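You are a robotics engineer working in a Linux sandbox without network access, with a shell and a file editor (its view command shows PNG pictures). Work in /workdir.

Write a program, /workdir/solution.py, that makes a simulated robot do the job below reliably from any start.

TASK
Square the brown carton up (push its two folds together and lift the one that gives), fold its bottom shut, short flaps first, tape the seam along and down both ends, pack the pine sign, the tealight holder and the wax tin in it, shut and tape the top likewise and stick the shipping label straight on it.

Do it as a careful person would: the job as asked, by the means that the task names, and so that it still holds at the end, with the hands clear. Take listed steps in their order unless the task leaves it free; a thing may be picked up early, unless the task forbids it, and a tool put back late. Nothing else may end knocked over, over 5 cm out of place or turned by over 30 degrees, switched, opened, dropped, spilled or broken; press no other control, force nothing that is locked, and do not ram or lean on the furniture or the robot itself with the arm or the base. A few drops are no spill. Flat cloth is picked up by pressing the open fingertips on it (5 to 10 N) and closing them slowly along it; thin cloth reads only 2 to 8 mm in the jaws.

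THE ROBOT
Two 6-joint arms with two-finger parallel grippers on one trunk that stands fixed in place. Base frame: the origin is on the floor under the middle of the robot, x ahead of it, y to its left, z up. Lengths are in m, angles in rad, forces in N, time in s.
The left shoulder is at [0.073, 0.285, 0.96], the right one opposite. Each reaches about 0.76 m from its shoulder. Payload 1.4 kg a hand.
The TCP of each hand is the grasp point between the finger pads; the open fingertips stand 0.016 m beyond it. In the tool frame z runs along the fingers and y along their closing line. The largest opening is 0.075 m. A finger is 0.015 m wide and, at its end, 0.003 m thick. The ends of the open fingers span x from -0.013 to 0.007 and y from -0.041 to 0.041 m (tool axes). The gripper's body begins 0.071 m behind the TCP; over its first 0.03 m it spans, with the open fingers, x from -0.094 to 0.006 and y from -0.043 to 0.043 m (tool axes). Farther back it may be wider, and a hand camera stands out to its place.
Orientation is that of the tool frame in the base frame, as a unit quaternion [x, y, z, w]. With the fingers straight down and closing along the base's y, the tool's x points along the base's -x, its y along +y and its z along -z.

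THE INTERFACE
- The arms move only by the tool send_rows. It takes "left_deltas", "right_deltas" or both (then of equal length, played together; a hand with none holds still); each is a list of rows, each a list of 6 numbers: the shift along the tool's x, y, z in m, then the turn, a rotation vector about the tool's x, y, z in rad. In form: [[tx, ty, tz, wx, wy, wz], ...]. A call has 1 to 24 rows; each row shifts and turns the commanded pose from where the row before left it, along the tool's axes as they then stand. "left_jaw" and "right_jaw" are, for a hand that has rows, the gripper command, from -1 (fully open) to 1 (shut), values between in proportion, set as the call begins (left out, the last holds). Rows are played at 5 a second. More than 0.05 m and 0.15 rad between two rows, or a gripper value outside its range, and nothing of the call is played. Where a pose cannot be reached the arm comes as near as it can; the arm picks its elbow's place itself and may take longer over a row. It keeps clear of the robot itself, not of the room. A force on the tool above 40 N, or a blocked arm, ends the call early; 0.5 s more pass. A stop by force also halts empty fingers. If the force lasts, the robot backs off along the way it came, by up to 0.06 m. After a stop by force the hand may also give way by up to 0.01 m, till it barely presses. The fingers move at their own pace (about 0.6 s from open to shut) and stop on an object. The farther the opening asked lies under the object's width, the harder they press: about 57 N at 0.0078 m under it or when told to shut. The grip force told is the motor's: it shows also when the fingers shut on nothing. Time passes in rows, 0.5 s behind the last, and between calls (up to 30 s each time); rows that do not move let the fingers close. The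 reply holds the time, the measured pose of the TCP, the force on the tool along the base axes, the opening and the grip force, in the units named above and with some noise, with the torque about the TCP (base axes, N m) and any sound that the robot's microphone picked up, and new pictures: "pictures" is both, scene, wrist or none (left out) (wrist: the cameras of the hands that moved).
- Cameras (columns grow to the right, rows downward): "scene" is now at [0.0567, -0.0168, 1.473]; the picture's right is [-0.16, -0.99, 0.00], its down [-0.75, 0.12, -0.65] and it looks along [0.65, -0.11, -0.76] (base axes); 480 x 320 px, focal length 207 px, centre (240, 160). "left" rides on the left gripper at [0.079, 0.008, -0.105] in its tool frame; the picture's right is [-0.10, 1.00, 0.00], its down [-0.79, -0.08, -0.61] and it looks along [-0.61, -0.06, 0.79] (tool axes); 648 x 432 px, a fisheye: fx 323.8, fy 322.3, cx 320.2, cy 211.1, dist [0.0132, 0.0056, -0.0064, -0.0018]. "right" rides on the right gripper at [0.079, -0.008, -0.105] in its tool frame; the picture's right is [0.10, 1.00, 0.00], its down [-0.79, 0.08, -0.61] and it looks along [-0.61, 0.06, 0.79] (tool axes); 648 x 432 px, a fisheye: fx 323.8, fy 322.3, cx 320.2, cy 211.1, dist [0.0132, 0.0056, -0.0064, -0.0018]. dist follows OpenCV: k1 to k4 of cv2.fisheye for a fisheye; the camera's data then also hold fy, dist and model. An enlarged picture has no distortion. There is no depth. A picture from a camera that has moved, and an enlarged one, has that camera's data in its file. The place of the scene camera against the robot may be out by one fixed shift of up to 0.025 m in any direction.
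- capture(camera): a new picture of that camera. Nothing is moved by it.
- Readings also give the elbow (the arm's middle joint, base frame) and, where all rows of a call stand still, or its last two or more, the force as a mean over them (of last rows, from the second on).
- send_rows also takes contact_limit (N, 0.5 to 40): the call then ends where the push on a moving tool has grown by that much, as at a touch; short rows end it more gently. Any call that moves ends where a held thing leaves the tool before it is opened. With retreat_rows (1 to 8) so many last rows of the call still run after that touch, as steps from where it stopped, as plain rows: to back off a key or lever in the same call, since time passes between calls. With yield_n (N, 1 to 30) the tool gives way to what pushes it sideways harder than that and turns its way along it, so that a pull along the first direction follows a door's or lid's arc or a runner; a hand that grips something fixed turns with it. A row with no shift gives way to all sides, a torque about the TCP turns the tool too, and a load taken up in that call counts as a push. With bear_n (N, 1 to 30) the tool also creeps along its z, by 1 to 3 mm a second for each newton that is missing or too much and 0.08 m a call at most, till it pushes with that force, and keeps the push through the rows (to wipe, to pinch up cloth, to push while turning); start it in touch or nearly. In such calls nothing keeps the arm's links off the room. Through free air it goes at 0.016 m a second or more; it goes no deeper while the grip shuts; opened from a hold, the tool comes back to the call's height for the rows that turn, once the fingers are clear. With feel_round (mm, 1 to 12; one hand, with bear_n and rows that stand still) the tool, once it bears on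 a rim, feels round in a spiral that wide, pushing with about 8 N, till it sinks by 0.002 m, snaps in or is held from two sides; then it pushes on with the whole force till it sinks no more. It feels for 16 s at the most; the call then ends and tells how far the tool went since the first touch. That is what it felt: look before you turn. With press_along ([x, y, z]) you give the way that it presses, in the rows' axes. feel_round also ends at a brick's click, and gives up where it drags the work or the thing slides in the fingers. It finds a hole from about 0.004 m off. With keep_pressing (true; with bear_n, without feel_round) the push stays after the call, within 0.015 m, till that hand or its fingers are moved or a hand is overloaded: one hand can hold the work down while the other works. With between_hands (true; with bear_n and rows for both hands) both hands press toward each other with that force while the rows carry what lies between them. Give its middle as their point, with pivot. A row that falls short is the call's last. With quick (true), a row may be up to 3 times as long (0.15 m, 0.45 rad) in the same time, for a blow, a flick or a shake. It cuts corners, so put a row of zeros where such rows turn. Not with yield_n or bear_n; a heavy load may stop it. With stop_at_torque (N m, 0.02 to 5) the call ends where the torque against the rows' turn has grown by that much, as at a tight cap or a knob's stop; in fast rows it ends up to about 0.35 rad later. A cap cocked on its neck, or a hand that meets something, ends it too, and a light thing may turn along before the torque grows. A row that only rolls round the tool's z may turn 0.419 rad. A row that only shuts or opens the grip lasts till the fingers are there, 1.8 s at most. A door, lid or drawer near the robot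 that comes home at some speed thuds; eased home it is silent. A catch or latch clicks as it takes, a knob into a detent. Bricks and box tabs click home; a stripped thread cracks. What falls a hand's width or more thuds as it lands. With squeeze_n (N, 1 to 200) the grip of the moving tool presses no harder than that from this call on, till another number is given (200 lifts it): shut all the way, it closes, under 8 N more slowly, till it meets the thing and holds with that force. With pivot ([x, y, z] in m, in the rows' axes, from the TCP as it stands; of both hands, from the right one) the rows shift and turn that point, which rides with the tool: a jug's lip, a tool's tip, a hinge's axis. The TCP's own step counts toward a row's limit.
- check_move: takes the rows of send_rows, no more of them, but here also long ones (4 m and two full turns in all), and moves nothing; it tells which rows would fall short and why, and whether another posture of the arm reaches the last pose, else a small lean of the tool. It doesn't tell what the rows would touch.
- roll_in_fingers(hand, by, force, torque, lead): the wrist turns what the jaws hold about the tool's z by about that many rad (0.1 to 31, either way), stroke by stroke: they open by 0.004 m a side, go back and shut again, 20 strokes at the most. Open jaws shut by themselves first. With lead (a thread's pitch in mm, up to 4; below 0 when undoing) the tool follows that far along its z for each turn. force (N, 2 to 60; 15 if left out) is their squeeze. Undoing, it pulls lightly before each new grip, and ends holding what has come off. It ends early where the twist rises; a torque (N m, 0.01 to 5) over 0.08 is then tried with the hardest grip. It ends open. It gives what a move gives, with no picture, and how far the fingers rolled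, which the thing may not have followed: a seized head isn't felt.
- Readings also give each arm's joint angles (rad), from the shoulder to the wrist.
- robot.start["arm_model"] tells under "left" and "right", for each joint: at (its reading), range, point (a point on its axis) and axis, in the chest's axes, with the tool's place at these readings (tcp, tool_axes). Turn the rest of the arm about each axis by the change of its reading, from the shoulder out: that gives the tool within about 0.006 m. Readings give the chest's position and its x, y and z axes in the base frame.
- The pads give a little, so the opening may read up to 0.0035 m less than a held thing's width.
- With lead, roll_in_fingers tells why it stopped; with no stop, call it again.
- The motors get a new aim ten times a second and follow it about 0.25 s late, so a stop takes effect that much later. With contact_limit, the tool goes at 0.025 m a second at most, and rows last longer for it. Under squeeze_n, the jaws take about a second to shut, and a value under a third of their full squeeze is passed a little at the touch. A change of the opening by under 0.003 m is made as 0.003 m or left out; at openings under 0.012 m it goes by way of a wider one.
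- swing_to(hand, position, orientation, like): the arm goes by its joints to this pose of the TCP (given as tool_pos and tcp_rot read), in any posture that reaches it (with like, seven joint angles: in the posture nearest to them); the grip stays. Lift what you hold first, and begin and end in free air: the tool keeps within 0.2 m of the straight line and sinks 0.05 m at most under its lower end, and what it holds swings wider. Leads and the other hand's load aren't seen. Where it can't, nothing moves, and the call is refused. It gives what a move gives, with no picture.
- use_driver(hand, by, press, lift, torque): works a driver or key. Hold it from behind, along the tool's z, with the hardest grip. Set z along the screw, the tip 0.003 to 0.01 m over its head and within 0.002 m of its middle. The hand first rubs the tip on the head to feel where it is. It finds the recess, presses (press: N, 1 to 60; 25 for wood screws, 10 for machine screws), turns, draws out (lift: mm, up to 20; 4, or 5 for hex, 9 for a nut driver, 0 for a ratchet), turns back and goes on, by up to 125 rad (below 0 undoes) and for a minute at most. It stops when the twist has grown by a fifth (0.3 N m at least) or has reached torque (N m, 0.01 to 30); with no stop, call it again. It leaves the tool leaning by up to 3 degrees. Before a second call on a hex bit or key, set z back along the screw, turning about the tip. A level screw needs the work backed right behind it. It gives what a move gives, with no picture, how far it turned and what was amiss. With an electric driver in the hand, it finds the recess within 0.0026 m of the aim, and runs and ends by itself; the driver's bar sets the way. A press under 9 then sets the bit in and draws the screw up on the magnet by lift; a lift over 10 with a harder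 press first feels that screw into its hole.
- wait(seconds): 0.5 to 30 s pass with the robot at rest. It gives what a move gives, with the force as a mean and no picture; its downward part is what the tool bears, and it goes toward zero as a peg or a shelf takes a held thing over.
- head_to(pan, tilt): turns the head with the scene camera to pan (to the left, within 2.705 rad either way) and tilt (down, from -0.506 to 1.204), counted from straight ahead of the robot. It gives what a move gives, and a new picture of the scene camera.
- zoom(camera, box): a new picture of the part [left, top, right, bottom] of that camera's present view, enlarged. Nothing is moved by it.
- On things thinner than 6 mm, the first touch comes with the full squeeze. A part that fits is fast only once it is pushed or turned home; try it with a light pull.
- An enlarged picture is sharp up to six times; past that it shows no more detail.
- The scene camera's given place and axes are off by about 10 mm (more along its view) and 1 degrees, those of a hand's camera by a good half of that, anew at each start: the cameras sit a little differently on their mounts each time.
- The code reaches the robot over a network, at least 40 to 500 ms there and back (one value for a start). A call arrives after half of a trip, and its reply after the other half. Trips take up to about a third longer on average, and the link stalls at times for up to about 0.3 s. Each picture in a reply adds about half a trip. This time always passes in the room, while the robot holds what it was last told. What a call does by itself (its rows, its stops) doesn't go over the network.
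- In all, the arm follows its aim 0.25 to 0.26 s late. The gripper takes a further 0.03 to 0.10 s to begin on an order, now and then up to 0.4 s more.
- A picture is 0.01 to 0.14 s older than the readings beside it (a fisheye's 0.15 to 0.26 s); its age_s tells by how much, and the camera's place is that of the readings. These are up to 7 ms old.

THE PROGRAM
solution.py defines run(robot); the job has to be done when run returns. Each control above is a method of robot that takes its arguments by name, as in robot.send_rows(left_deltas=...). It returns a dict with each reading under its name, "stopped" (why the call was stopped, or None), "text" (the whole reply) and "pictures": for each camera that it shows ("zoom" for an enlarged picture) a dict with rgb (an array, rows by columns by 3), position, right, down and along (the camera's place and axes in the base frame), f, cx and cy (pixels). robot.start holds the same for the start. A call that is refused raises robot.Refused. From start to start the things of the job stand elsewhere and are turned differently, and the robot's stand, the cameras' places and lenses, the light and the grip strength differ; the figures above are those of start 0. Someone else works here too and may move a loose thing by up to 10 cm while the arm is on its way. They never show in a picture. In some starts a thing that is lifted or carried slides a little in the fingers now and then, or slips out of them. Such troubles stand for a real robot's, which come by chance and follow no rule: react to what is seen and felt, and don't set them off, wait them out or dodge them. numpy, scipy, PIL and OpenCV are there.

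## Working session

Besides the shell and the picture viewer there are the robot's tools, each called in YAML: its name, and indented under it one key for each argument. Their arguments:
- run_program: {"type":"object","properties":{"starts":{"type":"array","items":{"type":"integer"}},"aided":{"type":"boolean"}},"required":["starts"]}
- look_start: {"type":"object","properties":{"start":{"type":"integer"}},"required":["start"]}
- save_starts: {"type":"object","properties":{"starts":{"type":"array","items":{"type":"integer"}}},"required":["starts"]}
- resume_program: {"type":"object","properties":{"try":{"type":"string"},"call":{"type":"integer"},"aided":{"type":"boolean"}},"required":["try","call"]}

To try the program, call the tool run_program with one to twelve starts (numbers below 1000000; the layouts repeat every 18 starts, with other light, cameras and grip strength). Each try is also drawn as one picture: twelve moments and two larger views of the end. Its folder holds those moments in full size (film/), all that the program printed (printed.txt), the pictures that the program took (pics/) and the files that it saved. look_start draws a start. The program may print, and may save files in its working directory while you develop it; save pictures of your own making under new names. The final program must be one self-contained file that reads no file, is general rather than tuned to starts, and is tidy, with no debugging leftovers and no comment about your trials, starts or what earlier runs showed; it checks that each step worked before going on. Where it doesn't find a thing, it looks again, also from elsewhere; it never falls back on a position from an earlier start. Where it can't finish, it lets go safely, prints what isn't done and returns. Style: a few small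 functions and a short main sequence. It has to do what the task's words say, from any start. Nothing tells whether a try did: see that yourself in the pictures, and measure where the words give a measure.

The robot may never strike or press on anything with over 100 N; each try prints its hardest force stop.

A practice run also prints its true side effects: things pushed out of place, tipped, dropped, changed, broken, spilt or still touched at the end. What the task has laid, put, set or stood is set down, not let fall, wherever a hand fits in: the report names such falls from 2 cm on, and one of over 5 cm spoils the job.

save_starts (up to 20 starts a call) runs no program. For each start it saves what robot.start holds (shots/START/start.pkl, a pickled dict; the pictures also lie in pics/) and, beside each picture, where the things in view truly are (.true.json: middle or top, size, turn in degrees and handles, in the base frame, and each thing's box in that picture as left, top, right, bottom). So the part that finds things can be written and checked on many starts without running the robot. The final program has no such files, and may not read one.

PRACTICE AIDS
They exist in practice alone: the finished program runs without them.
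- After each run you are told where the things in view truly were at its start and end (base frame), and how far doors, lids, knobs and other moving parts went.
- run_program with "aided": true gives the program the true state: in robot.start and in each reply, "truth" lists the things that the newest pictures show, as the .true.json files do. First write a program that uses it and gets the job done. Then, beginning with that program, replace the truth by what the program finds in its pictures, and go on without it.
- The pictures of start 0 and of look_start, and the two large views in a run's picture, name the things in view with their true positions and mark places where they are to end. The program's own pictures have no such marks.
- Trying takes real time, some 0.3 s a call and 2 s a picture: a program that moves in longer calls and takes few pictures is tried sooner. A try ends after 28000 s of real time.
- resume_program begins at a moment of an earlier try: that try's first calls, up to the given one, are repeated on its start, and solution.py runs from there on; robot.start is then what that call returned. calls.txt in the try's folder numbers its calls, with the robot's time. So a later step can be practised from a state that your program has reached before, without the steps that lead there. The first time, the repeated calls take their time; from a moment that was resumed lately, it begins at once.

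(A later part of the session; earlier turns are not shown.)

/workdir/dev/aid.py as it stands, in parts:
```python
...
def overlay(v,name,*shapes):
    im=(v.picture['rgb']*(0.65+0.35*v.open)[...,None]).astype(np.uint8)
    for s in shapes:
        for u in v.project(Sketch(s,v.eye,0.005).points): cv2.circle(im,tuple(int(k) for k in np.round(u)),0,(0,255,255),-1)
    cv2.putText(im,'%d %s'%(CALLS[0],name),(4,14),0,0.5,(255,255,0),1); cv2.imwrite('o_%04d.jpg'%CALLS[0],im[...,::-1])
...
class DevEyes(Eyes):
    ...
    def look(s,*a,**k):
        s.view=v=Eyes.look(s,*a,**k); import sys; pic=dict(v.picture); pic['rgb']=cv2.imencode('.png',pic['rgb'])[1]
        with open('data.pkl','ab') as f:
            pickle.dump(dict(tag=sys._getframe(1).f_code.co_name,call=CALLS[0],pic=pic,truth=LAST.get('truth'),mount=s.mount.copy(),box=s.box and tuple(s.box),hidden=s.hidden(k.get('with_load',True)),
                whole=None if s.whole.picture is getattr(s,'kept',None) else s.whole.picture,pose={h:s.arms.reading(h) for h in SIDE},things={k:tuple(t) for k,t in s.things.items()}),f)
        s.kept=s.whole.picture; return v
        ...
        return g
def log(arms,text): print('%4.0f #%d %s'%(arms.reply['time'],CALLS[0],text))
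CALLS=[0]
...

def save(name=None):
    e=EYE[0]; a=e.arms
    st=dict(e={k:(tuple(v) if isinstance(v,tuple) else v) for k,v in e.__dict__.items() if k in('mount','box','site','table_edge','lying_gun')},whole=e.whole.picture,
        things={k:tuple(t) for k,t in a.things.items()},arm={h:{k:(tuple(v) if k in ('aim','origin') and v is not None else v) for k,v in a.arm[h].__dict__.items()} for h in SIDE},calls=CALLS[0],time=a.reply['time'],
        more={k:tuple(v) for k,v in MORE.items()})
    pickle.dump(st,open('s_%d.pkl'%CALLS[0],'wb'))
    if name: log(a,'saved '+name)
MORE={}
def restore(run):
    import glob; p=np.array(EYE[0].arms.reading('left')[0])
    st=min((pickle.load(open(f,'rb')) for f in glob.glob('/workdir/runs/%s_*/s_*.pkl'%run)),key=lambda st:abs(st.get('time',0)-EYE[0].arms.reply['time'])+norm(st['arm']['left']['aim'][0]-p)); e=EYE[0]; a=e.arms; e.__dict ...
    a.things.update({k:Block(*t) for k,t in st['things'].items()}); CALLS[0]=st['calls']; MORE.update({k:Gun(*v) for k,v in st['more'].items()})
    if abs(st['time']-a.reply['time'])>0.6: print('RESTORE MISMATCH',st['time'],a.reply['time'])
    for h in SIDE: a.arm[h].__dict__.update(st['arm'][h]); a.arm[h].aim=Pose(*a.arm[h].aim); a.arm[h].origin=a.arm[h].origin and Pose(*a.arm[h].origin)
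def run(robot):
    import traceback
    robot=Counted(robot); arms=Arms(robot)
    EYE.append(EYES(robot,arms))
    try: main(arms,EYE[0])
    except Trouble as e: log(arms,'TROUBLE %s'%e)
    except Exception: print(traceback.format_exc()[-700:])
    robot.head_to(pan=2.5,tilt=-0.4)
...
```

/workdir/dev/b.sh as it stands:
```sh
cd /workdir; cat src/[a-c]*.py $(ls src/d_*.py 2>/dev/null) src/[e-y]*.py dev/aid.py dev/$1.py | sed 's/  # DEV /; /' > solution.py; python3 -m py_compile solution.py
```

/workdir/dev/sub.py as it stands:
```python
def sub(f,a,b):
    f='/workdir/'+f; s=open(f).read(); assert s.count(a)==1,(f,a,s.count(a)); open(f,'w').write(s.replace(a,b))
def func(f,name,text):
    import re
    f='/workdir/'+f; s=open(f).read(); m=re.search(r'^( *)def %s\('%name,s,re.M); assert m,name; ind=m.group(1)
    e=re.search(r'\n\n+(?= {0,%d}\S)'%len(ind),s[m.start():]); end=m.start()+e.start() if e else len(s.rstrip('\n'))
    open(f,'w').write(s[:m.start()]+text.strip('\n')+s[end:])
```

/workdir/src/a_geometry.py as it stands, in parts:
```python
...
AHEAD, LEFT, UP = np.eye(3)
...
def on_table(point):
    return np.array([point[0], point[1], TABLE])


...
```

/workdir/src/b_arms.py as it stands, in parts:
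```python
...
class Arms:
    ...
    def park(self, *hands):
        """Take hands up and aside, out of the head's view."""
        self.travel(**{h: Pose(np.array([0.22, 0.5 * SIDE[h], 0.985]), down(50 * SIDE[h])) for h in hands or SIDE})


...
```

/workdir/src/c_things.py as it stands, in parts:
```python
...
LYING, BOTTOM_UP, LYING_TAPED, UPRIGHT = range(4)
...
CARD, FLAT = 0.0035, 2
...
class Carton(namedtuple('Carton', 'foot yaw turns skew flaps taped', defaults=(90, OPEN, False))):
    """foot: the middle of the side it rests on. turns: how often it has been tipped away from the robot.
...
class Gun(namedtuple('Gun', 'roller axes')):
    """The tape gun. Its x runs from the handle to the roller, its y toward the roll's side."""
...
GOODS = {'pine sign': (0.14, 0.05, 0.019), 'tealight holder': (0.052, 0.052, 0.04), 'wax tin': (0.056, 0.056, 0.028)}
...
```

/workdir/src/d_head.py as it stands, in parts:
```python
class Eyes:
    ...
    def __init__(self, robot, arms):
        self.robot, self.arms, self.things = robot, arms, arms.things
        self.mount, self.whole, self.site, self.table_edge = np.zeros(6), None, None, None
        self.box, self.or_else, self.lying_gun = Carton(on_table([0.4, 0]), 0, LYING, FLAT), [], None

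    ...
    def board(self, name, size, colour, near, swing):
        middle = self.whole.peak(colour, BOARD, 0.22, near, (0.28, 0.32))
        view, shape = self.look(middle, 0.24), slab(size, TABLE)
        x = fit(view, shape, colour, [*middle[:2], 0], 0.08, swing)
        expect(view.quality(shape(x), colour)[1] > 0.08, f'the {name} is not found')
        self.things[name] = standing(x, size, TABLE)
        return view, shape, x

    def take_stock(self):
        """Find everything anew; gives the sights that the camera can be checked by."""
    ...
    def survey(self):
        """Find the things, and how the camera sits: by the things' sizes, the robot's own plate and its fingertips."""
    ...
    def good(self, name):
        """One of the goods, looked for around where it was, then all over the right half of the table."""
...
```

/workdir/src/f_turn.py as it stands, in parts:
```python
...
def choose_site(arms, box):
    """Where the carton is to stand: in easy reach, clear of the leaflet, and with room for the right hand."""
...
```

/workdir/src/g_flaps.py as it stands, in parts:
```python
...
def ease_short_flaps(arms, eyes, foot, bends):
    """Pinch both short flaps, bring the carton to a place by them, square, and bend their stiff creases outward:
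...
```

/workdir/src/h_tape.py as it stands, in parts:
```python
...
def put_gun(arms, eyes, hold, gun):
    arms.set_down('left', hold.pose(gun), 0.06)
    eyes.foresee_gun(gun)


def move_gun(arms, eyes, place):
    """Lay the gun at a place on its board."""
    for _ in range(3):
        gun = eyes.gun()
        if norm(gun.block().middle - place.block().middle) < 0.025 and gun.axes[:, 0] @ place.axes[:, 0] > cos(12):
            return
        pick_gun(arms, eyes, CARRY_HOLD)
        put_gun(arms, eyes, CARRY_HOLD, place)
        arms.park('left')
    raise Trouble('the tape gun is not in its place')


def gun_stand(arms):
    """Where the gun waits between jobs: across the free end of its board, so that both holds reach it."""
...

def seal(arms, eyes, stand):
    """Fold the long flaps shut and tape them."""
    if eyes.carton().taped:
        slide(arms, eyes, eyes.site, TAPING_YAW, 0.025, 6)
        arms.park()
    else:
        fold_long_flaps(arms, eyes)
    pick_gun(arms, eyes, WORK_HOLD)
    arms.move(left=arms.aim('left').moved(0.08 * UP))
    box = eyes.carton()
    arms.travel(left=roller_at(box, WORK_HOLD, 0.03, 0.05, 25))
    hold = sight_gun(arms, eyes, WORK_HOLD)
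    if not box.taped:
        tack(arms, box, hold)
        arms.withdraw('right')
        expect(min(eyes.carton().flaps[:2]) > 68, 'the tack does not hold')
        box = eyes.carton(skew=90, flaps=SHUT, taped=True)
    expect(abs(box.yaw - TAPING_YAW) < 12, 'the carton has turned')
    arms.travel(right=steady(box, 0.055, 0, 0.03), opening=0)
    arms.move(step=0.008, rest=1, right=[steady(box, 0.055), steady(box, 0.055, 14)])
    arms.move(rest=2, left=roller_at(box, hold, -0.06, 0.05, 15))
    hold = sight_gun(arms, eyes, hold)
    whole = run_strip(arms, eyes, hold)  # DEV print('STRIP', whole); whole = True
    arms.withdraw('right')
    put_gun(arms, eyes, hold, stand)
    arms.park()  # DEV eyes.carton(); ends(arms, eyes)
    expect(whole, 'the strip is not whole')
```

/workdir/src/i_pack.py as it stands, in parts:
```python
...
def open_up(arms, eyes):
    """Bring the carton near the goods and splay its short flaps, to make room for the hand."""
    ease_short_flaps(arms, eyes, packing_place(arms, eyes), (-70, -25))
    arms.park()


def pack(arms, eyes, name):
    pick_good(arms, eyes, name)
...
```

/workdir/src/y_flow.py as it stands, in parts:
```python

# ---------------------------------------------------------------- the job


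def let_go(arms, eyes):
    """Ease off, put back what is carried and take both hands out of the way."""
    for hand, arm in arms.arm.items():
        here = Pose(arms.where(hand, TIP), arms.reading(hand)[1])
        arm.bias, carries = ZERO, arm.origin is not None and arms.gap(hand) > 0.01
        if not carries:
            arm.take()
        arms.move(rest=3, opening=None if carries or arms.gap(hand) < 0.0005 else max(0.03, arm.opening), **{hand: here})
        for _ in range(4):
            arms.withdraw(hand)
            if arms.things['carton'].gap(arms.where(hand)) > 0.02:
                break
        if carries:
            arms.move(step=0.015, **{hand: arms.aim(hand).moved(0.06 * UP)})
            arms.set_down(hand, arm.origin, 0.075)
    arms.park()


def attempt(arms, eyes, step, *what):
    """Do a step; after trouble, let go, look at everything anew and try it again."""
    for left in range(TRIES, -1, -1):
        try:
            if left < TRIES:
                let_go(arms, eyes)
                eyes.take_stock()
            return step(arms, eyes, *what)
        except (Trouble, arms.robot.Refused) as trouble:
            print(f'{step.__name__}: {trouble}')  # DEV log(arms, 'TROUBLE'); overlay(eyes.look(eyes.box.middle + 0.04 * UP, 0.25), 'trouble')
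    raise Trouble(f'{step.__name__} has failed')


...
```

```bash
cd /workdir && python3 - <<'E'
exec(open('/workdir/dev/sub.py').read())
f='src/y_flow.py'
s=open(f).read()
s=s[:s.index('def attempt')]
s=s.replace('''# ---------------------------------------------------------------- the job

''','''# ---------------------------------------------------------------- the job


def look_round(arms, eyes):
    arms.park()
    eyes.survey()
    eyes.site = choose_site(arms, eyes.box)
    eyes.gun_places = dict(home=eyes.lying_gun, stand=gun_stand(arms))
    for name in GOODS:
        eyes.good(name)


def ease_bottom(arms, eyes):
    ease_short_flaps(arms, eyes, eyes.site, (-45, 10))


STEPS = [('finding the things', look_round),
         ('laying the tape gun aside', move_gun, 'stand'),
         ('squaring the carton up', square_up),
         ('standing it bottom up', turn_to, BOTTOM_UP),
         ('easing the short bottom flaps', ease_bottom),
         ('folding the short bottom flaps', fold_short_flaps),
         ('shutting and taping the bottom', seal),
         ('turning the carton upright', turn_to, UPRIGHT),
         ('opening it wide', open_up),
         *((f'packing the {name}', pack, name) for name in GOODS),
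         ('folding the short top flaps', fold_short_flaps),
         ('shutting and taping the top', seal),
         ('putting the tape gun back', move_gun, 'home'),
         ('sticking the label on', stick_label)]
TRIES = 4

''')
s+='''def attempt(arms, eyes, title, step, *what):
    """Do a step; after trouble, let go, look at everything anew and try it again. Tells whether it is done."""
    for count in range(TRIES):
        try:
            if count:
                let_go(arms, eyes)
                eyes.take_stock()
            step(arms, eyes, *what)
            return True
        except (Trouble, arms.robot.Refused) as trouble:
            print(f'Trouble {title}: {trouble}')  # DEV troubled(arms, eyes, title, trouble)
    return False
'''
open(f,'w').write(s)
f='src/h_tape.py'
sub(f,'''def move_gun(arms, eyes, place):
    """Lay the gun at a place on its board."""
''','''def move_gun(arms, eyes, to):
    """Lay the gun at one of its places on its board."""
    place = eyes.gun_places[to]
''')
sub(f,"def seal(arms, eyes, stand):","def seal(arms, eyes):")
sub(f,"put_gun(arms, eyes, hold, stand)","put_gun(arms, eyes, hold, eyes.gun_places['stand'])")
sub('src/d_head.py',"self.box, self.or_else, self.lying_gun = Carton(on_table([0.4, 0]), 0, LYING, FLAT), [], None","self.box, self.or_else, self.lying_gun, self.gun_places = Carton(on_table([0.4, 0]), 0, LYING, FLAT), [], None, {}")
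sub('src/i_pack.py',"(-70, -25))\n    arms.park()\n","(-70, -25))\n    arms.park()\n    for name in GOODS:\n        eyes.good(name)\n")
f='dev/aid.py'
sub(f,"more={k:tuple(v) for k,v in MORE.items()})","more={k:tuple(v) for k,v in e.gun_places.items()},step=STEP[0])")
sub(f,"MORE.update({k:Gun(*v) for k,v in st['more'].items()})","e.gun_places={k:Gun(*v) for k,v in st['more'].items()}; STEP[0]=st.get('step',0)")
sub(f,"def save(name=None):\n    e=EYE[0]; a=e.arms\n","STEP=[0]\ndef save(name=None):\n    e=EYE[0]; a=e.arms\n    if e.whole is None: return\n")
sub(f,"def log(arms,text):",'''import builtins
LOUD=[False]
def print(*a):
    with open('log.txt','a') as f: builtins.print(*a,file=f)
    if LOUD[0]: builtins.print(*a)
def say(*a):
    print(*a)
    if not LOUD[0]: builtins.print(*a)
def troubled(arms,eyes,title,trouble):
    import traceback; tb=traceback.extract_tb(trouble.__traceback__)
    say('#%d T %s: %s'%(CALLS[0],'>'.join(f.name for f in tb[1:] if f.name not in ('g','expect','move','traced_move','call')),str(trouble)[:110])); save()
    if eyes.whole is not None: overlay(eyes.look(eyes.box.middle+0.04*UP,0.27),'trouble')
def steps(arms,eyes,last=99):
    while STEP[0]<min(last+1,len(STEPS)):
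        log(arms,'STEP %d %s'%(STEP[0],STEPS[STEP[0]][0])); save()
        if not attempt(arms,eyes,*STEPS[STEP[0]]): say('FAILED step',STEP[0],'#%d'%CALLS[0]); return
        STEP[0]+=1
    save(); say('DONE to step',STEP[0]-1,'#%d'%CALLS[0])
def log(arms,text):''')
sub(f,"    except Trouble as e: log(arms,'TROUBLE %s'%e)\n    except Exception: print(traceback.format_exc()[-700:])","    except Trouble as e: say('#%d TROUBLE %s'%(CALLS[0],e))\n    except Exception: say(traceback.format_exc()[-700:])")
E
cat > dev/m1.py <<'E'
TRACE=set(); SHOW='zoom'; TRIES=2
def main(arms,eyes):
    steps(arms,eyes)
E
sh dev/b.sh m1
```

```text
(no output)
```

run_program:
  starts: [1,2,3,5,7,9,11,12]
  aided: true

```text
start 1: the program ran to its end; ended at 242 s after 163 calls; force stops 0; side effects: none; picture: runs/129_start1/film.png
truly, at the start (base frame, m): pine sign middle [0.591, -0.479, 0.764], turned -143.0 degrees; brown carton inside top [0.385, 0.045, 0.818], turned -90.0 degrees; tealight holder middle [0.481, -0.409, 0.775], turned -149.0 degrees; wax tin middle [0.562, -0.354, 0.769], turned -145.0 degrees; shipping label middle [0.505, 0.407, 0.83], turned -90.0 degrees; brown carton left bottom flap middle [0.345, 0.075, 0.748], turned to 0.0 degrees (shut 90.0, open 0.0); brown carton front bottom flap middle [0.341, 0.045, 0.742], turned to 0.0 degrees (shut 90.0, open 0.0); brown carton left wall middle [0.43, 0.075, 0.748], turned to 2.0 degrees (shut 90.0, open 0.0); red tape gun middle [0.434, 0.267, 0.784], turned 0.0 degrees; brown carton left top flap middle [0.515, 0.075, 0.748], turned to 0.0 degrees (shut 90.0, open 0.0); brown carton back bottom flap middle [0.341, -0.105, 0.751], turned to 0.0 degrees (shut 90.0, open 0.0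); brown carton front top flap middle [0.519, 0.045, 0.742], turned to 0.0 degrees (shut 90.0, open 0.0); brown carton back wall middle [0.43, -0.105, 0.751], turned to 178.0 degrees (shut 90.0, open 0.0); brown carton right bottom flap middle [0.345, -0.135, 0.744], turned to -0.0 degrees (shut 90.0, open 0.0); black work board middle [0.44, 0.335, 0.747], turned -90.0 degrees; brown carton right wall middle [0.43, -0.135, 0.744], turned to 2.0 degrees (shut 90.0, open 0.0)
truly, at the end (base frame, m): pine sign middle [0.591, -0.479, 0.764], turned -143.0 degrees; brown carton inside top [0.336, 0.06, 0.819], turned -89.0 degrees; tealight holder middle [0.481, -0.409, 0.775], turned -149.0 degrees; wax tin middle [0.562, -0.354, 0.769], turned -145.0 degrees; shipping label middle [0.505, 0.407, 0.83], turned -90.0 degrees; brown carton left wall middle [0.38, 0.091, 0.748], turned to 2.0 degrees (shut 90.0, open 0.0); brown carton left bottom flap middle [0.295, 0.089, 0.748], turned to -0.1 degrees (shut 90.0, open 0.0); brown carton left top flap middle [0.465, 0.093, 0.748], turned to 0.7 degrees (shut 90.0, open 0.0); brown carton front bottom flap middle [0.292, 0.059, 0.742], turned to 0.5 degrees (shut 90.0, open 0.0); brown carton front top flap middle [0.47, 0.063, 0.742], turned to -0.3 degrees (shut 90.0, open 0.0); brown carton back wall middle [0.385, -0.089, 0.751], turned to 178.0 degrees (shut 90.0, open 0.0); brown carton back bottom flap middle [0.296, -0.091, 0.751], turned to 0.1 degrees (shut 90.0, open 0.0); brown carton back top flap middle [0.474, -0.086, 0.752], turned to -0.8 degrees (shut 90.0, open 0.0); black work board middle [0.44, 0.335, 0.747], turned -90.0 degrees; red tape gun middle [0.336, 0.395, 0.784], turned -71.0 degrees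; carton leaflet middle [0.698, -0.03, 0.873], turned -90.0 degrees
truly, parts that move: brown carton left bottom flap turns from 90 (shut) to 0 (open) degrees: 0 at the start, -0.1 to 0 on the way, -0.1 at the end; brown carton front bottom flap turns from 90 (shut) to 0 (open) degrees: 0 at the start, 0 to 0.5 on the way, 0.5 at the end; brown carton left wall turns from 90 (shut) to 0 (open) degrees: 2 at the start, 2 to 11.1 on the way, 2 at the end; brown carton left top flap turns from 90 (shut) to 0 (open) degrees: 0 at the start, 0 to 3.5 on the way, 0.7 at the end; brown carton back bottom flap turns from 90 (shut) to 0 (open) degrees: 0 at the start, 0 to 0.1 on the way, 0.1 at the end; brown carton front top flap turns from 90 (shut) to 0 (open) degrees: 0 at the start, -2.8 to 0.1 on the way, -0.3 at the end; brown carton back wall turns from 90 (shut) to 0 (open) degrees: 178 at the start, 168.9 to 178 on the way, 178 at the end; brown carton right bottom flap turns from 90 (shut) to 0 (open) degrees: -0 at the start, -0 to 0.1 on the way, 0.1 at the end
#100 T square_up>loosen>pin_lower_layer: the lower layer is not pinned
#161 T square_up>push_folds: the carton does not open
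FAILED step 2 #162

start 2: the program ran to its end; ended at 267 s after 149 calls; force stops 0; side effects: order carton left bottom is still touched; order carton right bottom is still touched; picture: runs/129_start2/film.png
truly, at the start (base frame, m): brown carton middle [0.426, -0.121, 0.742], turned -82.0 degrees; pine sign middle [0.388, -0.499, 0.764], turned 94.0 degrees; brown carton inside top [0.382, -0.127, 0.818], turned -82.0 degrees; tealight holder middle [0.507, -0.446, 0.775], turned 88.0 degrees; wax tin middle [0.51, -0.544, 0.769], turned 92.0 degrees; shipping label middle [0.559, 0.344, 0.83], turned -91.0 degrees; brown carton left bottom flap middle [0.338, -0.103, 0.748], turned to 0.0 degrees (shut 90.0, open 0.0); brown carton front bottom flap middle [0.338, -0.133, 0.742], turned to 0.0 degrees (shut 90.0, open 0.0); brown carton left wall middle [0.422, -0.091, 0.748], turned to 2.0 degrees (shut 90.0, open 0.0); brown carton left top flap middle [0.506, -0.079, 0.748], turned to 0.0 degrees (shut 90.0, open 0.0); red work board middle [0.458, -0.497, 0.747], turned 92.0 degrees; red tape gun middle [0.485, 0.205, 0.784], turned -1.0 degrees; brown carton right bottom flap middle [0.367, -0.311, 0.744], turned to -0.0 degrees (shut 90.0, open 0.0); brown carton back bottom flap middle [0.359, -0.282, 0.751], turned to 0.0 degrees (shut 90.0, open 0.0); brown carton back wall middle [0.447, -0.269, 0.751], turned to 178.0 degrees (shut 90.0, open 0.0); black work board middle [0.493, 0.273, 0.747], turned -91.0 degrees
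truly, at the end (base frame, m): brown carton middle [0.301, -0.015, 0.865], turned -90.0 degrees; pine sign middle [0.388, -0.499, 0.764], turned 94.0 degrees; brown carton inside top [0.378, -0.014, 0.91], turned -90.0 degrees; tealight holder middle [0.507, -0.446, 0.775], turned 88.0 degrees; wax tin middle [0.51, -0.544, 0.769], turned 92.0 degrees; shipping label middle [0.559, 0.344, 0.83], turned -91.0 degrees; brown carton right bottom flap middle [0.378, -0.119, 0.951], turned to 2.7 degrees (shut 90.0, open 0.0); brown carton left bottom flap middle [0.377, 0.092, 0.951], turned to 1.3 degrees (shut 90.0, open 0.0); brown carton right wall middle [0.379, -0.121, 0.866], turned to 89.7 degrees (shut 90.0, open 0.0); brown carton left wall middle [0.378, 0.093, 0.866], turned to 89.7 degrees (shut 90.0, open 0.0); brown carton front bottom flap middle [0.301, -0.015, 0.954], turned to 1.1 degrees (shut 90.0, open 0.0); brown carton back bottom flap middle [0.459, -0.014, 0.955], turned to -7.1 degrees (shut 90.0, open 0.0); brown carton back wall middle [0.455, -0.014, 0.866], turned to 90.3 degrees (shut 90.0, open 0.0); brown carton right top flap middle [0.38, -0.121, 0.781], turned to 0.2 degrees (shut 90.0, open 0.0); brown carton left top flap middle [0.378, 0.093, 0.781], turned to 0.0 degrees (shut 90.0, open 0.0); brown carton front top flap middle [0.3, -0.015, 0.776], turned to -3.8 degrees (shut 90.0, open 0.0)
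truly, parts that move: brown carton left bottom flap turns from 90 (shut) to 0 (open) degrees: 0 at the start, -43.8 to 1.9 on the way, 1.3 at the end; brown carton front bottom flap turns from 90 (shut) to 0 (open) degrees: 0 at the start, -0.2 to 1.2 on the way, 1.1 at the end; brown carton left wall turns from 90 (shut) to 0 (open) degrees: 2 at the start, 2 to 135 on the way, 89.7 at the end; brown carton left top flap turns from 90 (shut) to 0 (open) degrees: 0 at the start, 0 to 0.2 on the way, 0 at the end; brown carton right bottom flap turns from 90 (shut) to 0 (open) degrees: -0 at the start, -44.3 to 5.5 on the way, 2.7 at the end; brown carton back bottom flap turns from 90 (shut) to 0 (open) degrees: 0 at the start, -23.7 to 0 on the way, -7.1 at the end; brown carton back wall turns from 90 (shut) to 0 (open) degrees: 178 at the start, 45 to 178 on the way, 90.3 at the end; brown carton back top flap turns from 90 (shut) to 0 (open) degrees: 0 at the start, 0 to 0.7 on the way, 0.3 at the end
#123 T ease_bottom>ease_short_flaps: the arm was stopped: stopped in row 14 (left hand): the arm was blocked (arm near the other arm); the commande
#147 T ease_bottom>ease_short_flaps: the arm was stopped: stopped in row 14 (left hand): the arm was blocked (arm near the other arm); the commande
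FAILED step 4 #148

start 3: the program ran to its end; ended at 384 s after 210 calls; force stops 0; side effects: none; picture: runs/129_start3/film.png
truly, at the start (base frame, m): pine sign middle [0.529, -0.335, 0.764], turned -68.0 degrees; brown carton inside top [0.348, 0.069, 0.818], turned -96.0 degrees; tealight holder middle [0.433, -0.423, 0.775], turned -74.0 degrees; wax tin middle [0.399, -0.331, 0.769], turned -70.0 degrees; shipping label middle [0.569, 0.495, 0.83], turned -93.0 degrees; brown carton back bottom flap middle [0.289, -0.076, 0.751], turned to 0.0 degrees (shut 90.0, open 0.0); brown carton left bottom flap middle [0.311, 0.103, 0.748], turned to 0.0 degrees (shut 90.0, open 0.0); brown carton front bottom flap middle [0.304, 0.074, 0.742], turned to 0.0 degrees (shut 90.0, open 0.0); brown carton back wall middle [0.378, -0.084, 0.751], turned to 178.0 degrees (shut 90.0, open 0.0); brown carton left wall middle [0.396, 0.095, 0.748], turned to 2.0 degrees (shut 90.0, open 0.0); brown carton back top flap middle [0.466, -0.093, 0.751], turned to 0.0 degrees (shut 90.0, open 0.0); brown carton left top flap middle [0.48, 0.086, 0.748], turned to 0.0 degrees (shut 90.0, open 0.0); brown carton front top flap middle [0.481, 0.056, 0.742], turned to 0.0 degrees (shut 90.0, open 0.0); red work board middle [0.463, -0.359, 0.747], turned -70.0 degrees; carton leaflet middle [0.689, 0.014, 0.873], turned -91.0 degrees; red tape gun middle [0.491, 0.358, 0.784], turned -3.0 degrees
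truly, at the end (base frame, m): brown carton middle [0.396, -0.141, 0.742], turned -86.0 degrees; pine sign middle [0.53, -0.34, 0.764], turned -69.0 degrees; brown carton inside top [0.352, -0.144, 0.818], turned -86.0 degrees; tealight holder middle [0.433, -0.426, 0.775], turned -76.0 degrees; wax tin middle [0.403, -0.333, 0.769], turned -72.0 degrees; shipping label middle [0.569, 0.495, 0.83], turned -93.0 degrees; brown carton back bottom flap middle [0.307, -0.144, 0.896], turned to -0.3 degrees (shut 90.0, open 0.0); brown carton back wall middle [0.396, -0.137, 0.895], turned to 88.7 degrees (shut 90.0, open 0.0); brown carton back top flap middle [0.484, -0.131, 0.895], turned to -0.0 degrees (shut 90.0, open 0.0); brown carton left bottom flap middle [0.303, -0.039, 0.819], turned to 0.5 degrees (shut 90.0, open 0.0); brown carton left wall middle [0.388, -0.033, 0.819], turned to 91.3 degrees (shut 90.0, open 0.0); brown carton right bottom flap middle [0.319, -0.251, 0.819], turned to 0.8 degrees (shut 90.0, open 0.0); brown carton right wall middle [0.404, -0.246, 0.819], turned to 91.3 degrees (shut 90.0, open 0.0); brown carton left top flap middle [0.473, -0.026, 0.819], turned to -0.1 degrees (shut 90.0, open 0.0); brown carton front bottom flap middle [0.307, -0.148, 0.742], turned to 0.1 degrees (shut 90.0, open 0.0); brown carton right top flap middle [0.488, -0.238, 0.818], turned to 2.3 degrees (shut 90.0, open 0.0)
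truly, parts that move: brown carton back bottom flap turns from 90 (shut) to 0 (open) degrees: 0 at the start, -0.4 to 0.3 on the way, -0.3 at the end; brown carton left bottom flap turns from 90 (shut) to 0 (open) degrees: 0 at the start, -0.3 to 0.6 on the way, 0.5 at the end; brown carton front bottom flap turns from 90 (shut) to 0 (open) degrees: 0 at the start, -0.2 to 0.7 on the way, 0.1 at the end; brown carton back wall turns from 90 (shut) to 0 (open) degrees: 178 at the start, 45 to 178 on the way, 88.7 at the end; brown carton left wall turns from 90 (shut) to 0 (open) degrees: 2 at the start, 2 to 135 on the way, 91.3 at the end; brown carton back top flap turns from 90 (shut) to 0 (open) degrees: 0 at the start, -1.4 to 0 on the way, -0 at the end; brown carton left top flap turns from 90 (shut) to 0 (open) degrees: 0 at the start, -0.2 to 3.5 on the way, -0.1 at the end; brown carton front top flap turns from 90 (shut) to 0 (open) degrees: 0 at the start, -2.8 to 1 on the way, 0 at the end
#83 T square_up>push_folds: the carton does not open
#186 T turn_to>stand_up: the flap is not between the fingers
#208 T turn_to>stand_up: the flap is not between the fingers
FAILED step 3 #209

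start 5: the program ran to its end; ended at 314 s after 145 calls; force stops 0; side effects: order carton left bottom is still touched; order carton right bottom is still touched; picture: runs/129_start5/film.png
truly, at the start (base frame, m): pine sign middle [0.377, -0.387, 0.764], turned 84.0 degrees; brown carton inside top [0.402, 0.066, 0.818], turned -104.0 degrees; tealight holder middle [0.503, -0.353, 0.775], turned 78.0 degrees; wax tin middle [0.489, -0.45, 0.769], turned 82.0 degrees; shipping label middle [0.57, 0.445, 0.83], turned -85.0 degrees; brown carton front bottom flap middle [0.359, 0.077, 0.742], turned to 0.0 degrees (shut 90.0, open 0.0); brown carton left bottom flap middle [0.369, 0.105, 0.748], turned to 0.0 degrees (shut 90.0, open 0.0); brown carton back bottom flap middle [0.323, -0.069, 0.751], turned to 0.0 degrees (shut 90.0, open 0.0); brown carton left wall middle [0.452, 0.085, 0.748], turned to 2.0 degrees (shut 90.0, open 0.0); brown carton back wall middle [0.41, -0.09, 0.751], turned to 178.0 degrees (shut 90.0, open 0.0); brown carton back top flap middle [0.496, -0.111, 0.751], turned to 0.0 degrees (shut 90.0, open 0.0); brown carton left top flap middle [0.535, 0.065, 0.748], turned to 0.0 degrees (shut 90.0, open 0.0); brown carton front top flap middle [0.531, 0.035, 0.742], turned to 0.0 degrees (shut 90.0, open 0.0); red work board middle [0.446, -0.396, 0.747], turned 82.0 degrees; red tape gun middle [0.51, 0.3, 0.784], turned 5.0 degrees
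truly, at the end (base frame, m): brown carton middle [0.299, 0.038, 0.871], turned -90.0 degrees; pine sign middle [0.377, -0.387, 0.764], turned 84.0 degrees; brown carton inside top [0.376, 0.04, 0.915], turned -90.0 degrees; tealight holder middle [0.503, -0.353, 0.775], turned 78.0 degrees; wax tin middle [0.489, -0.45, 0.769], turned 82.0 degrees; shipping label middle [0.571, 0.445, 0.83], turned -85.0 degrees; brown carton left bottom flap middle [0.376, 0.139, 0.952], turned to 9.6 degrees (shut 90.0, open 0.0); brown carton right bottom flap middle [0.378, -0.065, 0.957], turned to 4.5 degrees (shut 90.0, open 0.0); brown carton left wall middle [0.375, 0.143, 0.868], turned to 88.2 degrees (shut 90.0, open 0.0); brown carton right wall middle [0.377, -0.07, 0.872], turned to 88.2 degrees (shut 90.0, open 0.0); brown carton front bottom flap middle [0.3, 0.04, 0.96], turned to 0.4 degrees (shut 90.0, open 0.0); brown carton back bottom flap middle [0.457, 0.037, 0.958], turned to -5.0 degrees (shut 90.0, open 0.0); brown carton back wall middle [0.453, 0.035, 0.869], turned to 91.8 degrees (shut 90.0, open 0.0); brown carton left top flap middle [0.374, 0.142, 0.783], turned to 0.0 degrees (shut 90.0, open 0.0); brown carton right top flap middle [0.376, -0.072, 0.787], turned to -0.1 degrees (shut 90.0, open 0.0); brown carton front top flap middle [0.298, 0.036, 0.782], turned to 0.1 degrees (shut 90.0, open 0.0)
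truly, parts that move: brown carton front bottom flap turns from 90 (shut) to 0 (open) degrees: 0 at the start, -0.2 to 0.4 on the way, 0.4 at the end; brown carton left bottom flap turns from 90 (shut) to 0 (open) degrees: 0 at the start, -43.5 to 9.6 on the way, 9.6 at the end; brown carton back bottom flap turns from 90 (shut) to 0 (open) degrees: 0 at the start, -16.3 to 0 on the way, -5 at the end; brown carton left wall turns from 90 (shut) to 0 (open) degrees: 2 at the start, 2 to 135 on the way, 88.2 at the end; brown carton back wall turns from 90 (shut) to 0 (open) degrees: 178 at the start, 45 to 178 on the way, 91.8 at the end; brown carton back top flap turns from 90 (shut) to 0 (open) degrees: 0 at the start, 0 to 1.6 on the way, 0.6 at the end; brown carton left top flap turns from 90 (shut) to 0 (open) degrees: 0 at the start, 0 to 0 on the way, 0 at the end; brown carton front top flap turns from 90 (shut) to 0 (open) degrees: 0 at the start, 0 to 6 on the way, 0.1 at the end
#121 T ease_bottom>ease_short_flaps>approach: it does not stay in its place
#143 T ease_bottom>ease_short_flaps: the arm was stopped: out of reach
FAILED step 4 #144

start 7: the program ran to its end; ended at 193 s after 123 calls; force stops 0; side effects: order carton right is still touched; order carton left is still touched; picture: runs/129_start7/film.png
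truly, at the start (base frame, m): pine sign middle [0.495, -0.566, 0.764], turned 175.0 degrees; brown carton inside top [0.409, -0.025, 0.818], turned -86.0 degrees; tealight holder middle [0.461, -0.44, 0.775], turned 169.0 degrees; wax tin middle [0.558, -0.453, 0.769], turned 173.0 degrees; shipping label middle [0.563, 0.333, 0.83], turned -93.0 degrees; brown carton left bottom flap middle [0.367, 0.003, 0.748], turned to 0.0 degrees (shut 90.0, open 0.0); brown carton front bottom flap middle [0.365, -0.028, 0.742], turned to 0.0 degrees (shut 90.0, open 0.0); brown carton left wall middle [0.452, 0.008, 0.748], turned to 2.0 degrees (shut 90.0, open 0.0); red tape gun middle [0.484, 0.197, 0.784], turned -3.0 degrees; brown carton back bottom flap middle [0.375, -0.177, 0.751], turned to 0.0 degrees (shut 90.0, open 0.0); brown carton left top flap middle [0.537, 0.014, 0.748], turned to 0.0 degrees (shut 90.0, open 0.0); brown carton front top flap middle [0.543, -0.016, 0.742], turned to 0.0 degrees (shut 90.0, open 0.0); brown carton right bottom flap middle [0.381, -0.207, 0.744], turned to -0.0 degrees (shut 90.0, open 0.0); brown carton back wall middle [0.464, -0.171, 0.751], turned to 178.0 degrees (shut 90.0, open 0.0); black work board middle [0.494, 0.264, 0.747], turned -93.0 degrees; red work board middle [0.504, -0.496, 0.747], turned 173.0 degrees
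truly, at the end (base frame, m): pine sign middle [0.495, -0.566, 0.764], turned 175.0 degrees; brown carton inside top [0.413, 0.014, 0.843], turned -91.0 degrees; tealight holder middle [0.461, -0.44, 0.775], turned 169.0 degrees; wax tin middle [0.558, -0.453, 0.769], turned 173.0 degrees; shipping label middle [0.563, 0.333, 0.83], turned -93.0 degrees; brown carton left wall middle [0.458, 0.024, 0.767], turned to 2.0 degrees (shut 90.0, open 0.0); brown carton right wall middle [0.454, -0.18, 0.819], turned to 2.0 degrees (shut 90.0, open 0.0); brown carton right bottom flap middle [0.369, -0.178, 0.82], turned to 1.3 degrees (shut 90.0, open 0.0); brown carton left bottom flap middle [0.373, 0.026, 0.768], turned to -1.1 degrees (shut 90.0, open 0.0); brown carton back wall middle [0.455, -0.149, 0.817], turned to 178.0 degrees (shut 90.0, open 0.0); brown carton left top flap middle [0.543, 0.023, 0.768], turned to -0.0 degrees (shut 90.0, open 0.0); brown carton back bottom flap middle [0.366, -0.147, 0.818], turned to -1.2 degrees (shut 90.0, open 0.0); brown carton front bottom flap middle [0.368, -0.005, 0.769], turned to 0.0 degrees (shut 90.0, open 0.0); brown carton front top flap middle [0.546, -0.008, 0.769], turned to 0.3 degrees (shut 90.0, open 0.0); brown carton back top flap middle [0.543, -0.151, 0.817], turned to 0.2 degrees (shut 90.0, open 0.0); black work board middle [0.494, 0.264, 0.747], turned -93.0 degrees
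truly, parts that move: brown carton left bottom flap turns from 90 (shut) to 0 (open) degrees: 0 at the start, -1.2 to 5.1 on the way, -1.1 at the end; brown carton front bottom flap turns from 90 (shut) to 0 (open) degrees: 0 at the start, -4.9 to 0 on the way, 0 at the end; brown carton left wall turns from 90 (shut) to 0 (open) degrees: 2 at the start, 2 to 7.2 on the way, 2 at the end; brown carton back bottom flap turns from 90 (shut) to 0 (open) degrees: 0 at the start, -2.1 to 0 on the way, -1.2 at the end; brown carton left top flap turns from 90 (shut) to 0 (open) degrees: 0 at the start, 0 to 0.1 on the way, -0 at the end; brown carton front top flap turns from 90 (shut) to 0 (open) degrees: 0 at the start, 0 to 0.5 on the way, 0.3 at the end; brown carton right bottom flap turns from 90 (shut) to 0 (open) degrees: -0 at the start, -0 to 2.5 on the way, 1.3 at the end; brown carton back wall turns from 90 (shut) to 0 (open) degrees: 178 at the start, 172.8 to 178 on the way, 178 at the end
#76 T square_up>push_folds>carton>find_carton: the carton is not found
#121 T square_up>push_folds: the carton does not open
FAILED step 2 #122

start 9: the program ran to its end; ended at 270 s after 172 calls; force stops 0; side effects: order carton right is still touched; order carton back is still touched; order carton left is still touched; picture: runs/129_start9/film.png
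truly, at the start (base frame, m): pine sign middle [0.41, -0.355, 0.764], turned 16.0 degrees; brown carton inside top [0.332, -0.01, 0.818], turned -88.0 degrees; tealight holder middle [0.489, -0.459, 0.775], turned 10.0 degrees; wax tin middle [0.394, -0.484, 0.769], turned 14.0 degrees; shipping label middle [0.566, 0.392, 0.83], turned -89.0 degrees; brown carton left bottom flap middle [0.29, 0.019, 0.748], turned to 0.0 degrees (shut 90.0, open 0.0); brown carton back bottom flap middle [0.293, -0.161, 0.751], turned to 0.0 degrees (shut 90.0, open 0.0); brown carton back wall middle [0.381, -0.158, 0.751], turned to 178.0 degrees (shut 90.0, open 0.0); brown carton front bottom flap middle [0.288, -0.012, 0.742], turned to 0.0 degrees (shut 90.0, open 0.0); brown carton left wall middle [0.375, 0.022, 0.748], turned to 2.0 degrees (shut 90.0, open 0.0); brown carton back top flap middle [0.47, -0.155, 0.751], turned to 0.0 degrees (shut 90.0, open 0.0); brown carton left top flap middle [0.46, 0.024, 0.748], turned to 0.0 degrees (shut 90.0, open 0.0); brown carton front top flap middle [0.465, -0.006, 0.742], turned to 0.0 degrees (shut 90.0, open 0.0); red work board middle [0.428, -0.423, 0.747], turned 14.0 degrees; red tape gun middle [0.496, 0.252, 0.784], turned 1.0 degrees; carton leaflet middle [0.68, -0.112, 0.873], turned -88.0 degrees
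truly, at the end (base frame, m): pine sign middle [0.41, -0.355, 0.764], turned 16.0 degrees; brown carton inside top [0.359, 0.056, 0.841], turned -95.0 degrees; tealight holder middle [0.489, -0.459, 0.775], turned 10.0 degrees; wax tin middle [0.394, -0.484, 0.769], turned 14.0 degrees; shipping label middle [0.566, 0.392, 0.83], turned -89.0 degrees; brown carton left wall middle [0.405, 0.064, 0.766], turned to 2.0 degrees (shut 90.0, open 0.0); brown carton right wall middle [0.387, -0.14, 0.812], turned to 2.0 degrees (shut 90.0, open 0.0); brown carton left bottom flap middle [0.32, 0.072, 0.766], turned to 0.2 degrees (shut 90.0, open 0.0); brown carton right bottom flap middle [0.302, -0.132, 0.813], turned to 0.6 degrees (shut 90.0, open 0.0); brown carton back wall middle [0.389, -0.109, 0.812], turned to 178.0 degrees (shut 90.0, open 0.0); brown carton left top flap middle [0.489, 0.057, 0.766], turned to 0.1 degrees (shut 90.0, open 0.0); brown carton front bottom flap middle [0.314, 0.042, 0.767], turned to 0.0 degrees (shut 90.0, open 0.0); brown carton back bottom flap middle [0.301, -0.101, 0.812], turned to -1.0 degrees (shut 90.0, open 0.0); brown carton front top flap middle [0.491, 0.026, 0.767], turned to 0.1 degrees (shut 90.0, open 0.0); brown carton back top flap middle [0.478, -0.117, 0.812], turned to 0.0 degrees (shut 90.0, open 0.0); red tape gun middle [0.405, 0.351, 0.784], turned -80.0 degrees
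truly, parts that move: brown carton left bottom flap turns from 90 (shut) to 0 (open) degrees: 0 at the start, 0 to 0.7 on the way, 0.2 at the end; brown carton back bottom flap turns from 90 (shut) to 0 (open) degrees: 0 at the start, -1.1 to 0 on the way, -1 at the end; brown carton back wall turns from 90 (shut) to 0 (open) degrees: 178 at the start, 178 to 178 on the way, 178 at the end; brown carton front bottom flap turns from 90 (shut) to 0 (open) degrees: 0 at the start, -0.2 to 0.1 on the way, 0 at the end; brown carton left wall turns from 90 (shut) to 0 (open) degrees: 2 at the start, 2 to 2 on the way, 2 at the end; brown carton back top flap turns from 90 (shut) to 0 (open) degrees: 0 at the start, 0 to 0 on the way, 0 at the end; brown carton left top flap turns from 90 (shut) to 0 (open) degrees: 0 at the start, 0 to 0.6 on the way, 0.1 at the end; brown carton front top flap turns from 90 (shut) to 0 (open) degrees: 0 at the start, -0.1 to 0.2 on the way, 0.1 at the end
#101 T square_up>loosen>pin_lower_layer: the lower layer is not pinned
#170 T square_up>push_folds: the carton does not open
FAILED step 2 #171

start 11: the program ran to its end; ended at 237 s after 128 calls; force stops 0; side effects: none; picture: runs/129_start11/film.png
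truly, at the start (base frame, m): pine sign middle [0.487, -0.344, 0.764], turned -94.0 degrees; brown carton inside top [0.356, 0.029, 0.818], turned -97.0 degrees; tealight holder middle [0.362, -0.38, 0.775], turned -100.0 degrees; wax tin middle [0.373, -0.283, 0.769], turned -96.0 degrees; shipping label middle [0.54, 0.426, 0.83], turned -86.0 degrees; brown carton left bottom flap middle [0.319, 0.064, 0.748], turned to 0.0 degrees (shut 90.0, open 0.0); brown carton front bottom flap middle [0.312, 0.035, 0.742], turned to 0.0 degrees (shut 90.0, open 0.0); brown carton left wall middle [0.404, 0.054, 0.748], turned to 2.0 degrees (shut 90.0, open 0.0); brown carton left top flap middle [0.488, 0.044, 0.748], turned to 0.0 degrees (shut 90.0, open 0.0); brown carton front top flap middle [0.488, 0.013, 0.742], turned to 0.0 degrees (shut 90.0, open 0.0); red work board middle [0.418, -0.336, 0.747], turned -96.0 degrees; red tape gun middle [0.479, 0.281, 0.784], turned 4.0 degrees; brown carton back bottom flap middle [0.294, -0.114, 0.751], turned to 0.0 degrees (shut 90.0, open 0.0); brown carton back wall middle [0.382, -0.125, 0.751], turned to 178.0 degrees (shut 90.0, open 0.0); brown carton right bottom flap middle [0.294, -0.145, 0.744], turned to -0.0 degrees (shut 90.0, open 0.0); black work board middle [0.481, 0.349, 0.747], turned -86.0 degrees
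truly, at the end (base frame, m): brown carton middle [0.282, 0.012, 0.866], turned -86.0 degrees; pine sign middle [0.487, -0.344, 0.764], turned -94.0 degrees; brown carton inside top [0.359, 0.018, 0.911], turned -86.0 degrees; tealight holder middle [0.362, -0.38, 0.775], turned -100.0 degrees; wax tin middle [0.373, -0.283, 0.769], turned -96.0 degrees; shipping label middle [0.54, 0.426, 0.83], turned -86.0 degrees; brown carton right bottom flap middle [0.367, -0.1, 0.951], turned to 1.0 degrees (shut 90.0, open 0.0); brown carton left bottom flap middle [0.351, 0.112, 0.951], turned to 0.7 degrees (shut 90.0, open 0.0); brown carton front bottom flap middle [0.283, 0.012, 0.955], turned to 0.4 degrees (shut 90.0, open 0.0); brown carton back bottom flap middle [0.444, 0.001, 0.954], turned to -13.2 degrees (shut 90.0, open 0.0); brown carton right wall middle [0.367, -0.1, 0.866], turned to 80.8 degrees (shut 90.0, open 0.0); brown carton left wall middle [0.351, 0.113, 0.866], turned to 80.8 degrees (shut 90.0, open 0.0); brown carton back wall middle [0.435, 0.0, 0.866], turned to 99.2 degrees (shut 90.0, open 0.0); brown carton right top flap middle [0.367, -0.1, 0.782], turned to 0.3 degrees (shut 90.0, open 0.0); brown carton left top flap middle [0.351, 0.113, 0.782], turned to 0.5 degrees (shut 90.0, open 0.0); brown carton back top flap middle [0.435, 0.0, 0.778], turned to 1.3 degrees (shut 90.0, open 0.0)
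truly, parts that move: brown carton left bottom flap turns from 90 (shut) to 0 (open) degrees: 0 at the start, 0 to 2.8 on the way, 0.7 at the end; brown carton front bottom flap turns from 90 (shut) to 0 (open) degrees: 0 at the start, -1.7 to 0.4 on the way, 0.4 at the end; brown carton left wall turns from 90 (shut) to 0 (open) degrees: 2 at the start, 2 to 135 on the way, 80.8 at the end; brown carton left top flap turns from 90 (shut) to 0 (open) degrees: 0 at the start, 0 to 0.5 on the way, 0.5 at the end; brown carton front top flap turns from 90 (shut) to 0 (open) degrees: 0 at the start, 0 to 5.7 on the way, 1.5 at the end; brown carton back bottom flap turns from 90 (shut) to 0 (open) degrees: 0 at the start, -18.9 to 2.3 on the way, -13.2 at the end; brown carton back wall turns from 90 (shut) to 0 (open) degrees: 178 at the start, 45 to 178 on the way, 99.2 at the end; brown carton right bottom flap turns from 90 (shut) to 0 (open) degrees: -0 at the start, -0.1 to 3.9 on the way, 1 at the end
#121 T ease_bottom>ease_short_flaps>approach: it does not stay in its place
#126 T let_go>withdraw: the arm was stopped: out of reach
FAILED step 4 #127

start 12: the program ran to its end; ended at 245 s after 128 calls; force stops 0; side effects: order carton right bottom is still touched; picture: runs/129_start12/film.png
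truly, at the start (base frame, m): pine sign middle [0.435, -0.473, 0.764], turned 84.0 degrees; brown carton inside top [0.381, -0.048, 0.818], turned -86.0 degrees; tealight holder middle [0.56, -0.44, 0.775], turned 78.0 degrees; wax tin middle [0.548, -0.537, 0.769], turned 82.0 degrees; shipping label middle [0.562, 0.39, 0.83], turned -100.0 degrees; brown carton left bottom flap middle [0.338, -0.02, 0.748], turned to 0.0 degrees (shut 90.0, open 0.0); brown carton front bottom flap middle [0.337, -0.051, 0.742], turned to 0.0 degrees (shut 90.0, open 0.0); brown carton left wall middle [0.423, -0.014, 0.748], turned to 2.0 degrees (shut 90.0, open 0.0); brown carton left top flap middle [0.508, -0.008, 0.748], turned to 0.0 degrees (shut 90.0, open 0.0); brown carton back bottom flap middle [0.347, -0.2, 0.751], turned to 0.0 degrees (shut 90.0, open 0.0); brown carton front top flap middle [0.514, -0.038, 0.742], turned to 0.0 degrees (shut 90.0, open 0.0); red tape gun middle [0.468, 0.264, 0.784], turned -10.0 degrees; brown carton back wall middle [0.436, -0.194, 0.751], turned to 178.0 degrees (shut 90.0, open 0.0); brown carton right bottom flap middle [0.353, -0.23, 0.744], turned to -0.0 degrees (shut 90.0, open 0.0); red work board middle [0.504, -0.483, 0.747], turned 82.0 degrees; brown carton back top flap middle [0.524, -0.188, 0.751], turned to 0.0 degrees (shut 90.0, open 0.0)
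truly, at the end (base frame, m): brown carton middle [0.306, 0.025, 0.869], turned -90.0 degrees; pine sign middle [0.435, -0.473, 0.764], turned 84.0 degrees; brown carton inside top [0.382, 0.026, 0.914], turned -90.0 degrees; tealight holder middle [0.56, -0.44, 0.775], turned 78.0 degrees; wax tin middle [0.548, -0.537, 0.769], turned 82.0 degrees; shipping label middle [0.562, 0.39, 0.83], turned -100.0 degrees; brown carton right bottom flap middle [0.382, -0.073, 0.956], turned to 7.6 degrees (shut 90.0, open 0.0); brown carton left bottom flap middle [0.382, 0.138, 0.952], turned to -3.9 degrees (shut 90.0, open 0.0); brown carton right wall middle [0.383, -0.08, 0.871], turned to 91.4 degrees (shut 90.0, open 0.0); brown carton left wall middle [0.382, 0.134, 0.867], turned to 91.4 degrees (shut 90.0, open 0.0); brown carton front bottom flap middle [0.305, 0.027, 0.957], turned to 0.2 degrees (shut 90.0, open 0.0); brown carton back bottom flap middle [0.466, 0.031, 0.958], turned to -11.7 degrees (shut 90.0, open 0.0); brown carton back wall middle [0.459, 0.029, 0.87], turned to 88.6 degrees (shut 90.0, open 0.0); brown carton right top flap middle [0.383, -0.081, 0.786], turned to 0.1 degrees (shut 90.0, open 0.0); brown carton left top flap middle [0.383, 0.132, 0.782], turned to 0.6 degrees (shut 90.0, open 0.0); brown carton front top flap middle [0.307, 0.023, 0.78], turned to 0.7 degrees (shut 90.0, open 0.0)
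truly, parts that move: brown carton left bottom flap turns from 90 (shut) to 0 (open) degrees: 0 at the start, -43 to 11.4 on the way, -3.9 at the end; brown carton front bottom flap turns from 90 (shut) to 0 (open) degrees: 0 at the start, -3.2 to 0.2 on the way, 0.2 at the end; brown carton left wall turns from 90 (shut) to 0 (open) degrees: 2 at the start, 2 to 135 on the way, 91.4 at the end; brown carton left top flap turns from 90 (shut) to 0 (open) degrees: 0 at the start, 0 to 0.6 on the way, 0.6 at the end; brown carton back bottom flap turns from 90 (shut) to 0 (open) degrees: 0 at the start, -32.9 to 2.6 on the way, -11.7 at the end; brown carton front top flap turns from 90 (shut) to 0 (open) degrees: 0 at the start, 0 to 6.5 on the way, 0.7 at the end; brown carton back wall turns from 90 (shut) to 0 (open) degrees: 178 at the start, 45 to 178 on the way, 88.6 at the end; brown carton right bottom flap turns from 90 (shut) to 0 (open) degrees: -0 at the start, -43.8 to 8.8 on the way, 7.6 at the end
#123 T ease_bottom>ease_short_flaps: the arm was stopped: out of reach
#126 T let_go>withdraw: the arm was stopped: out of reach
FAILED step 4 #127
```

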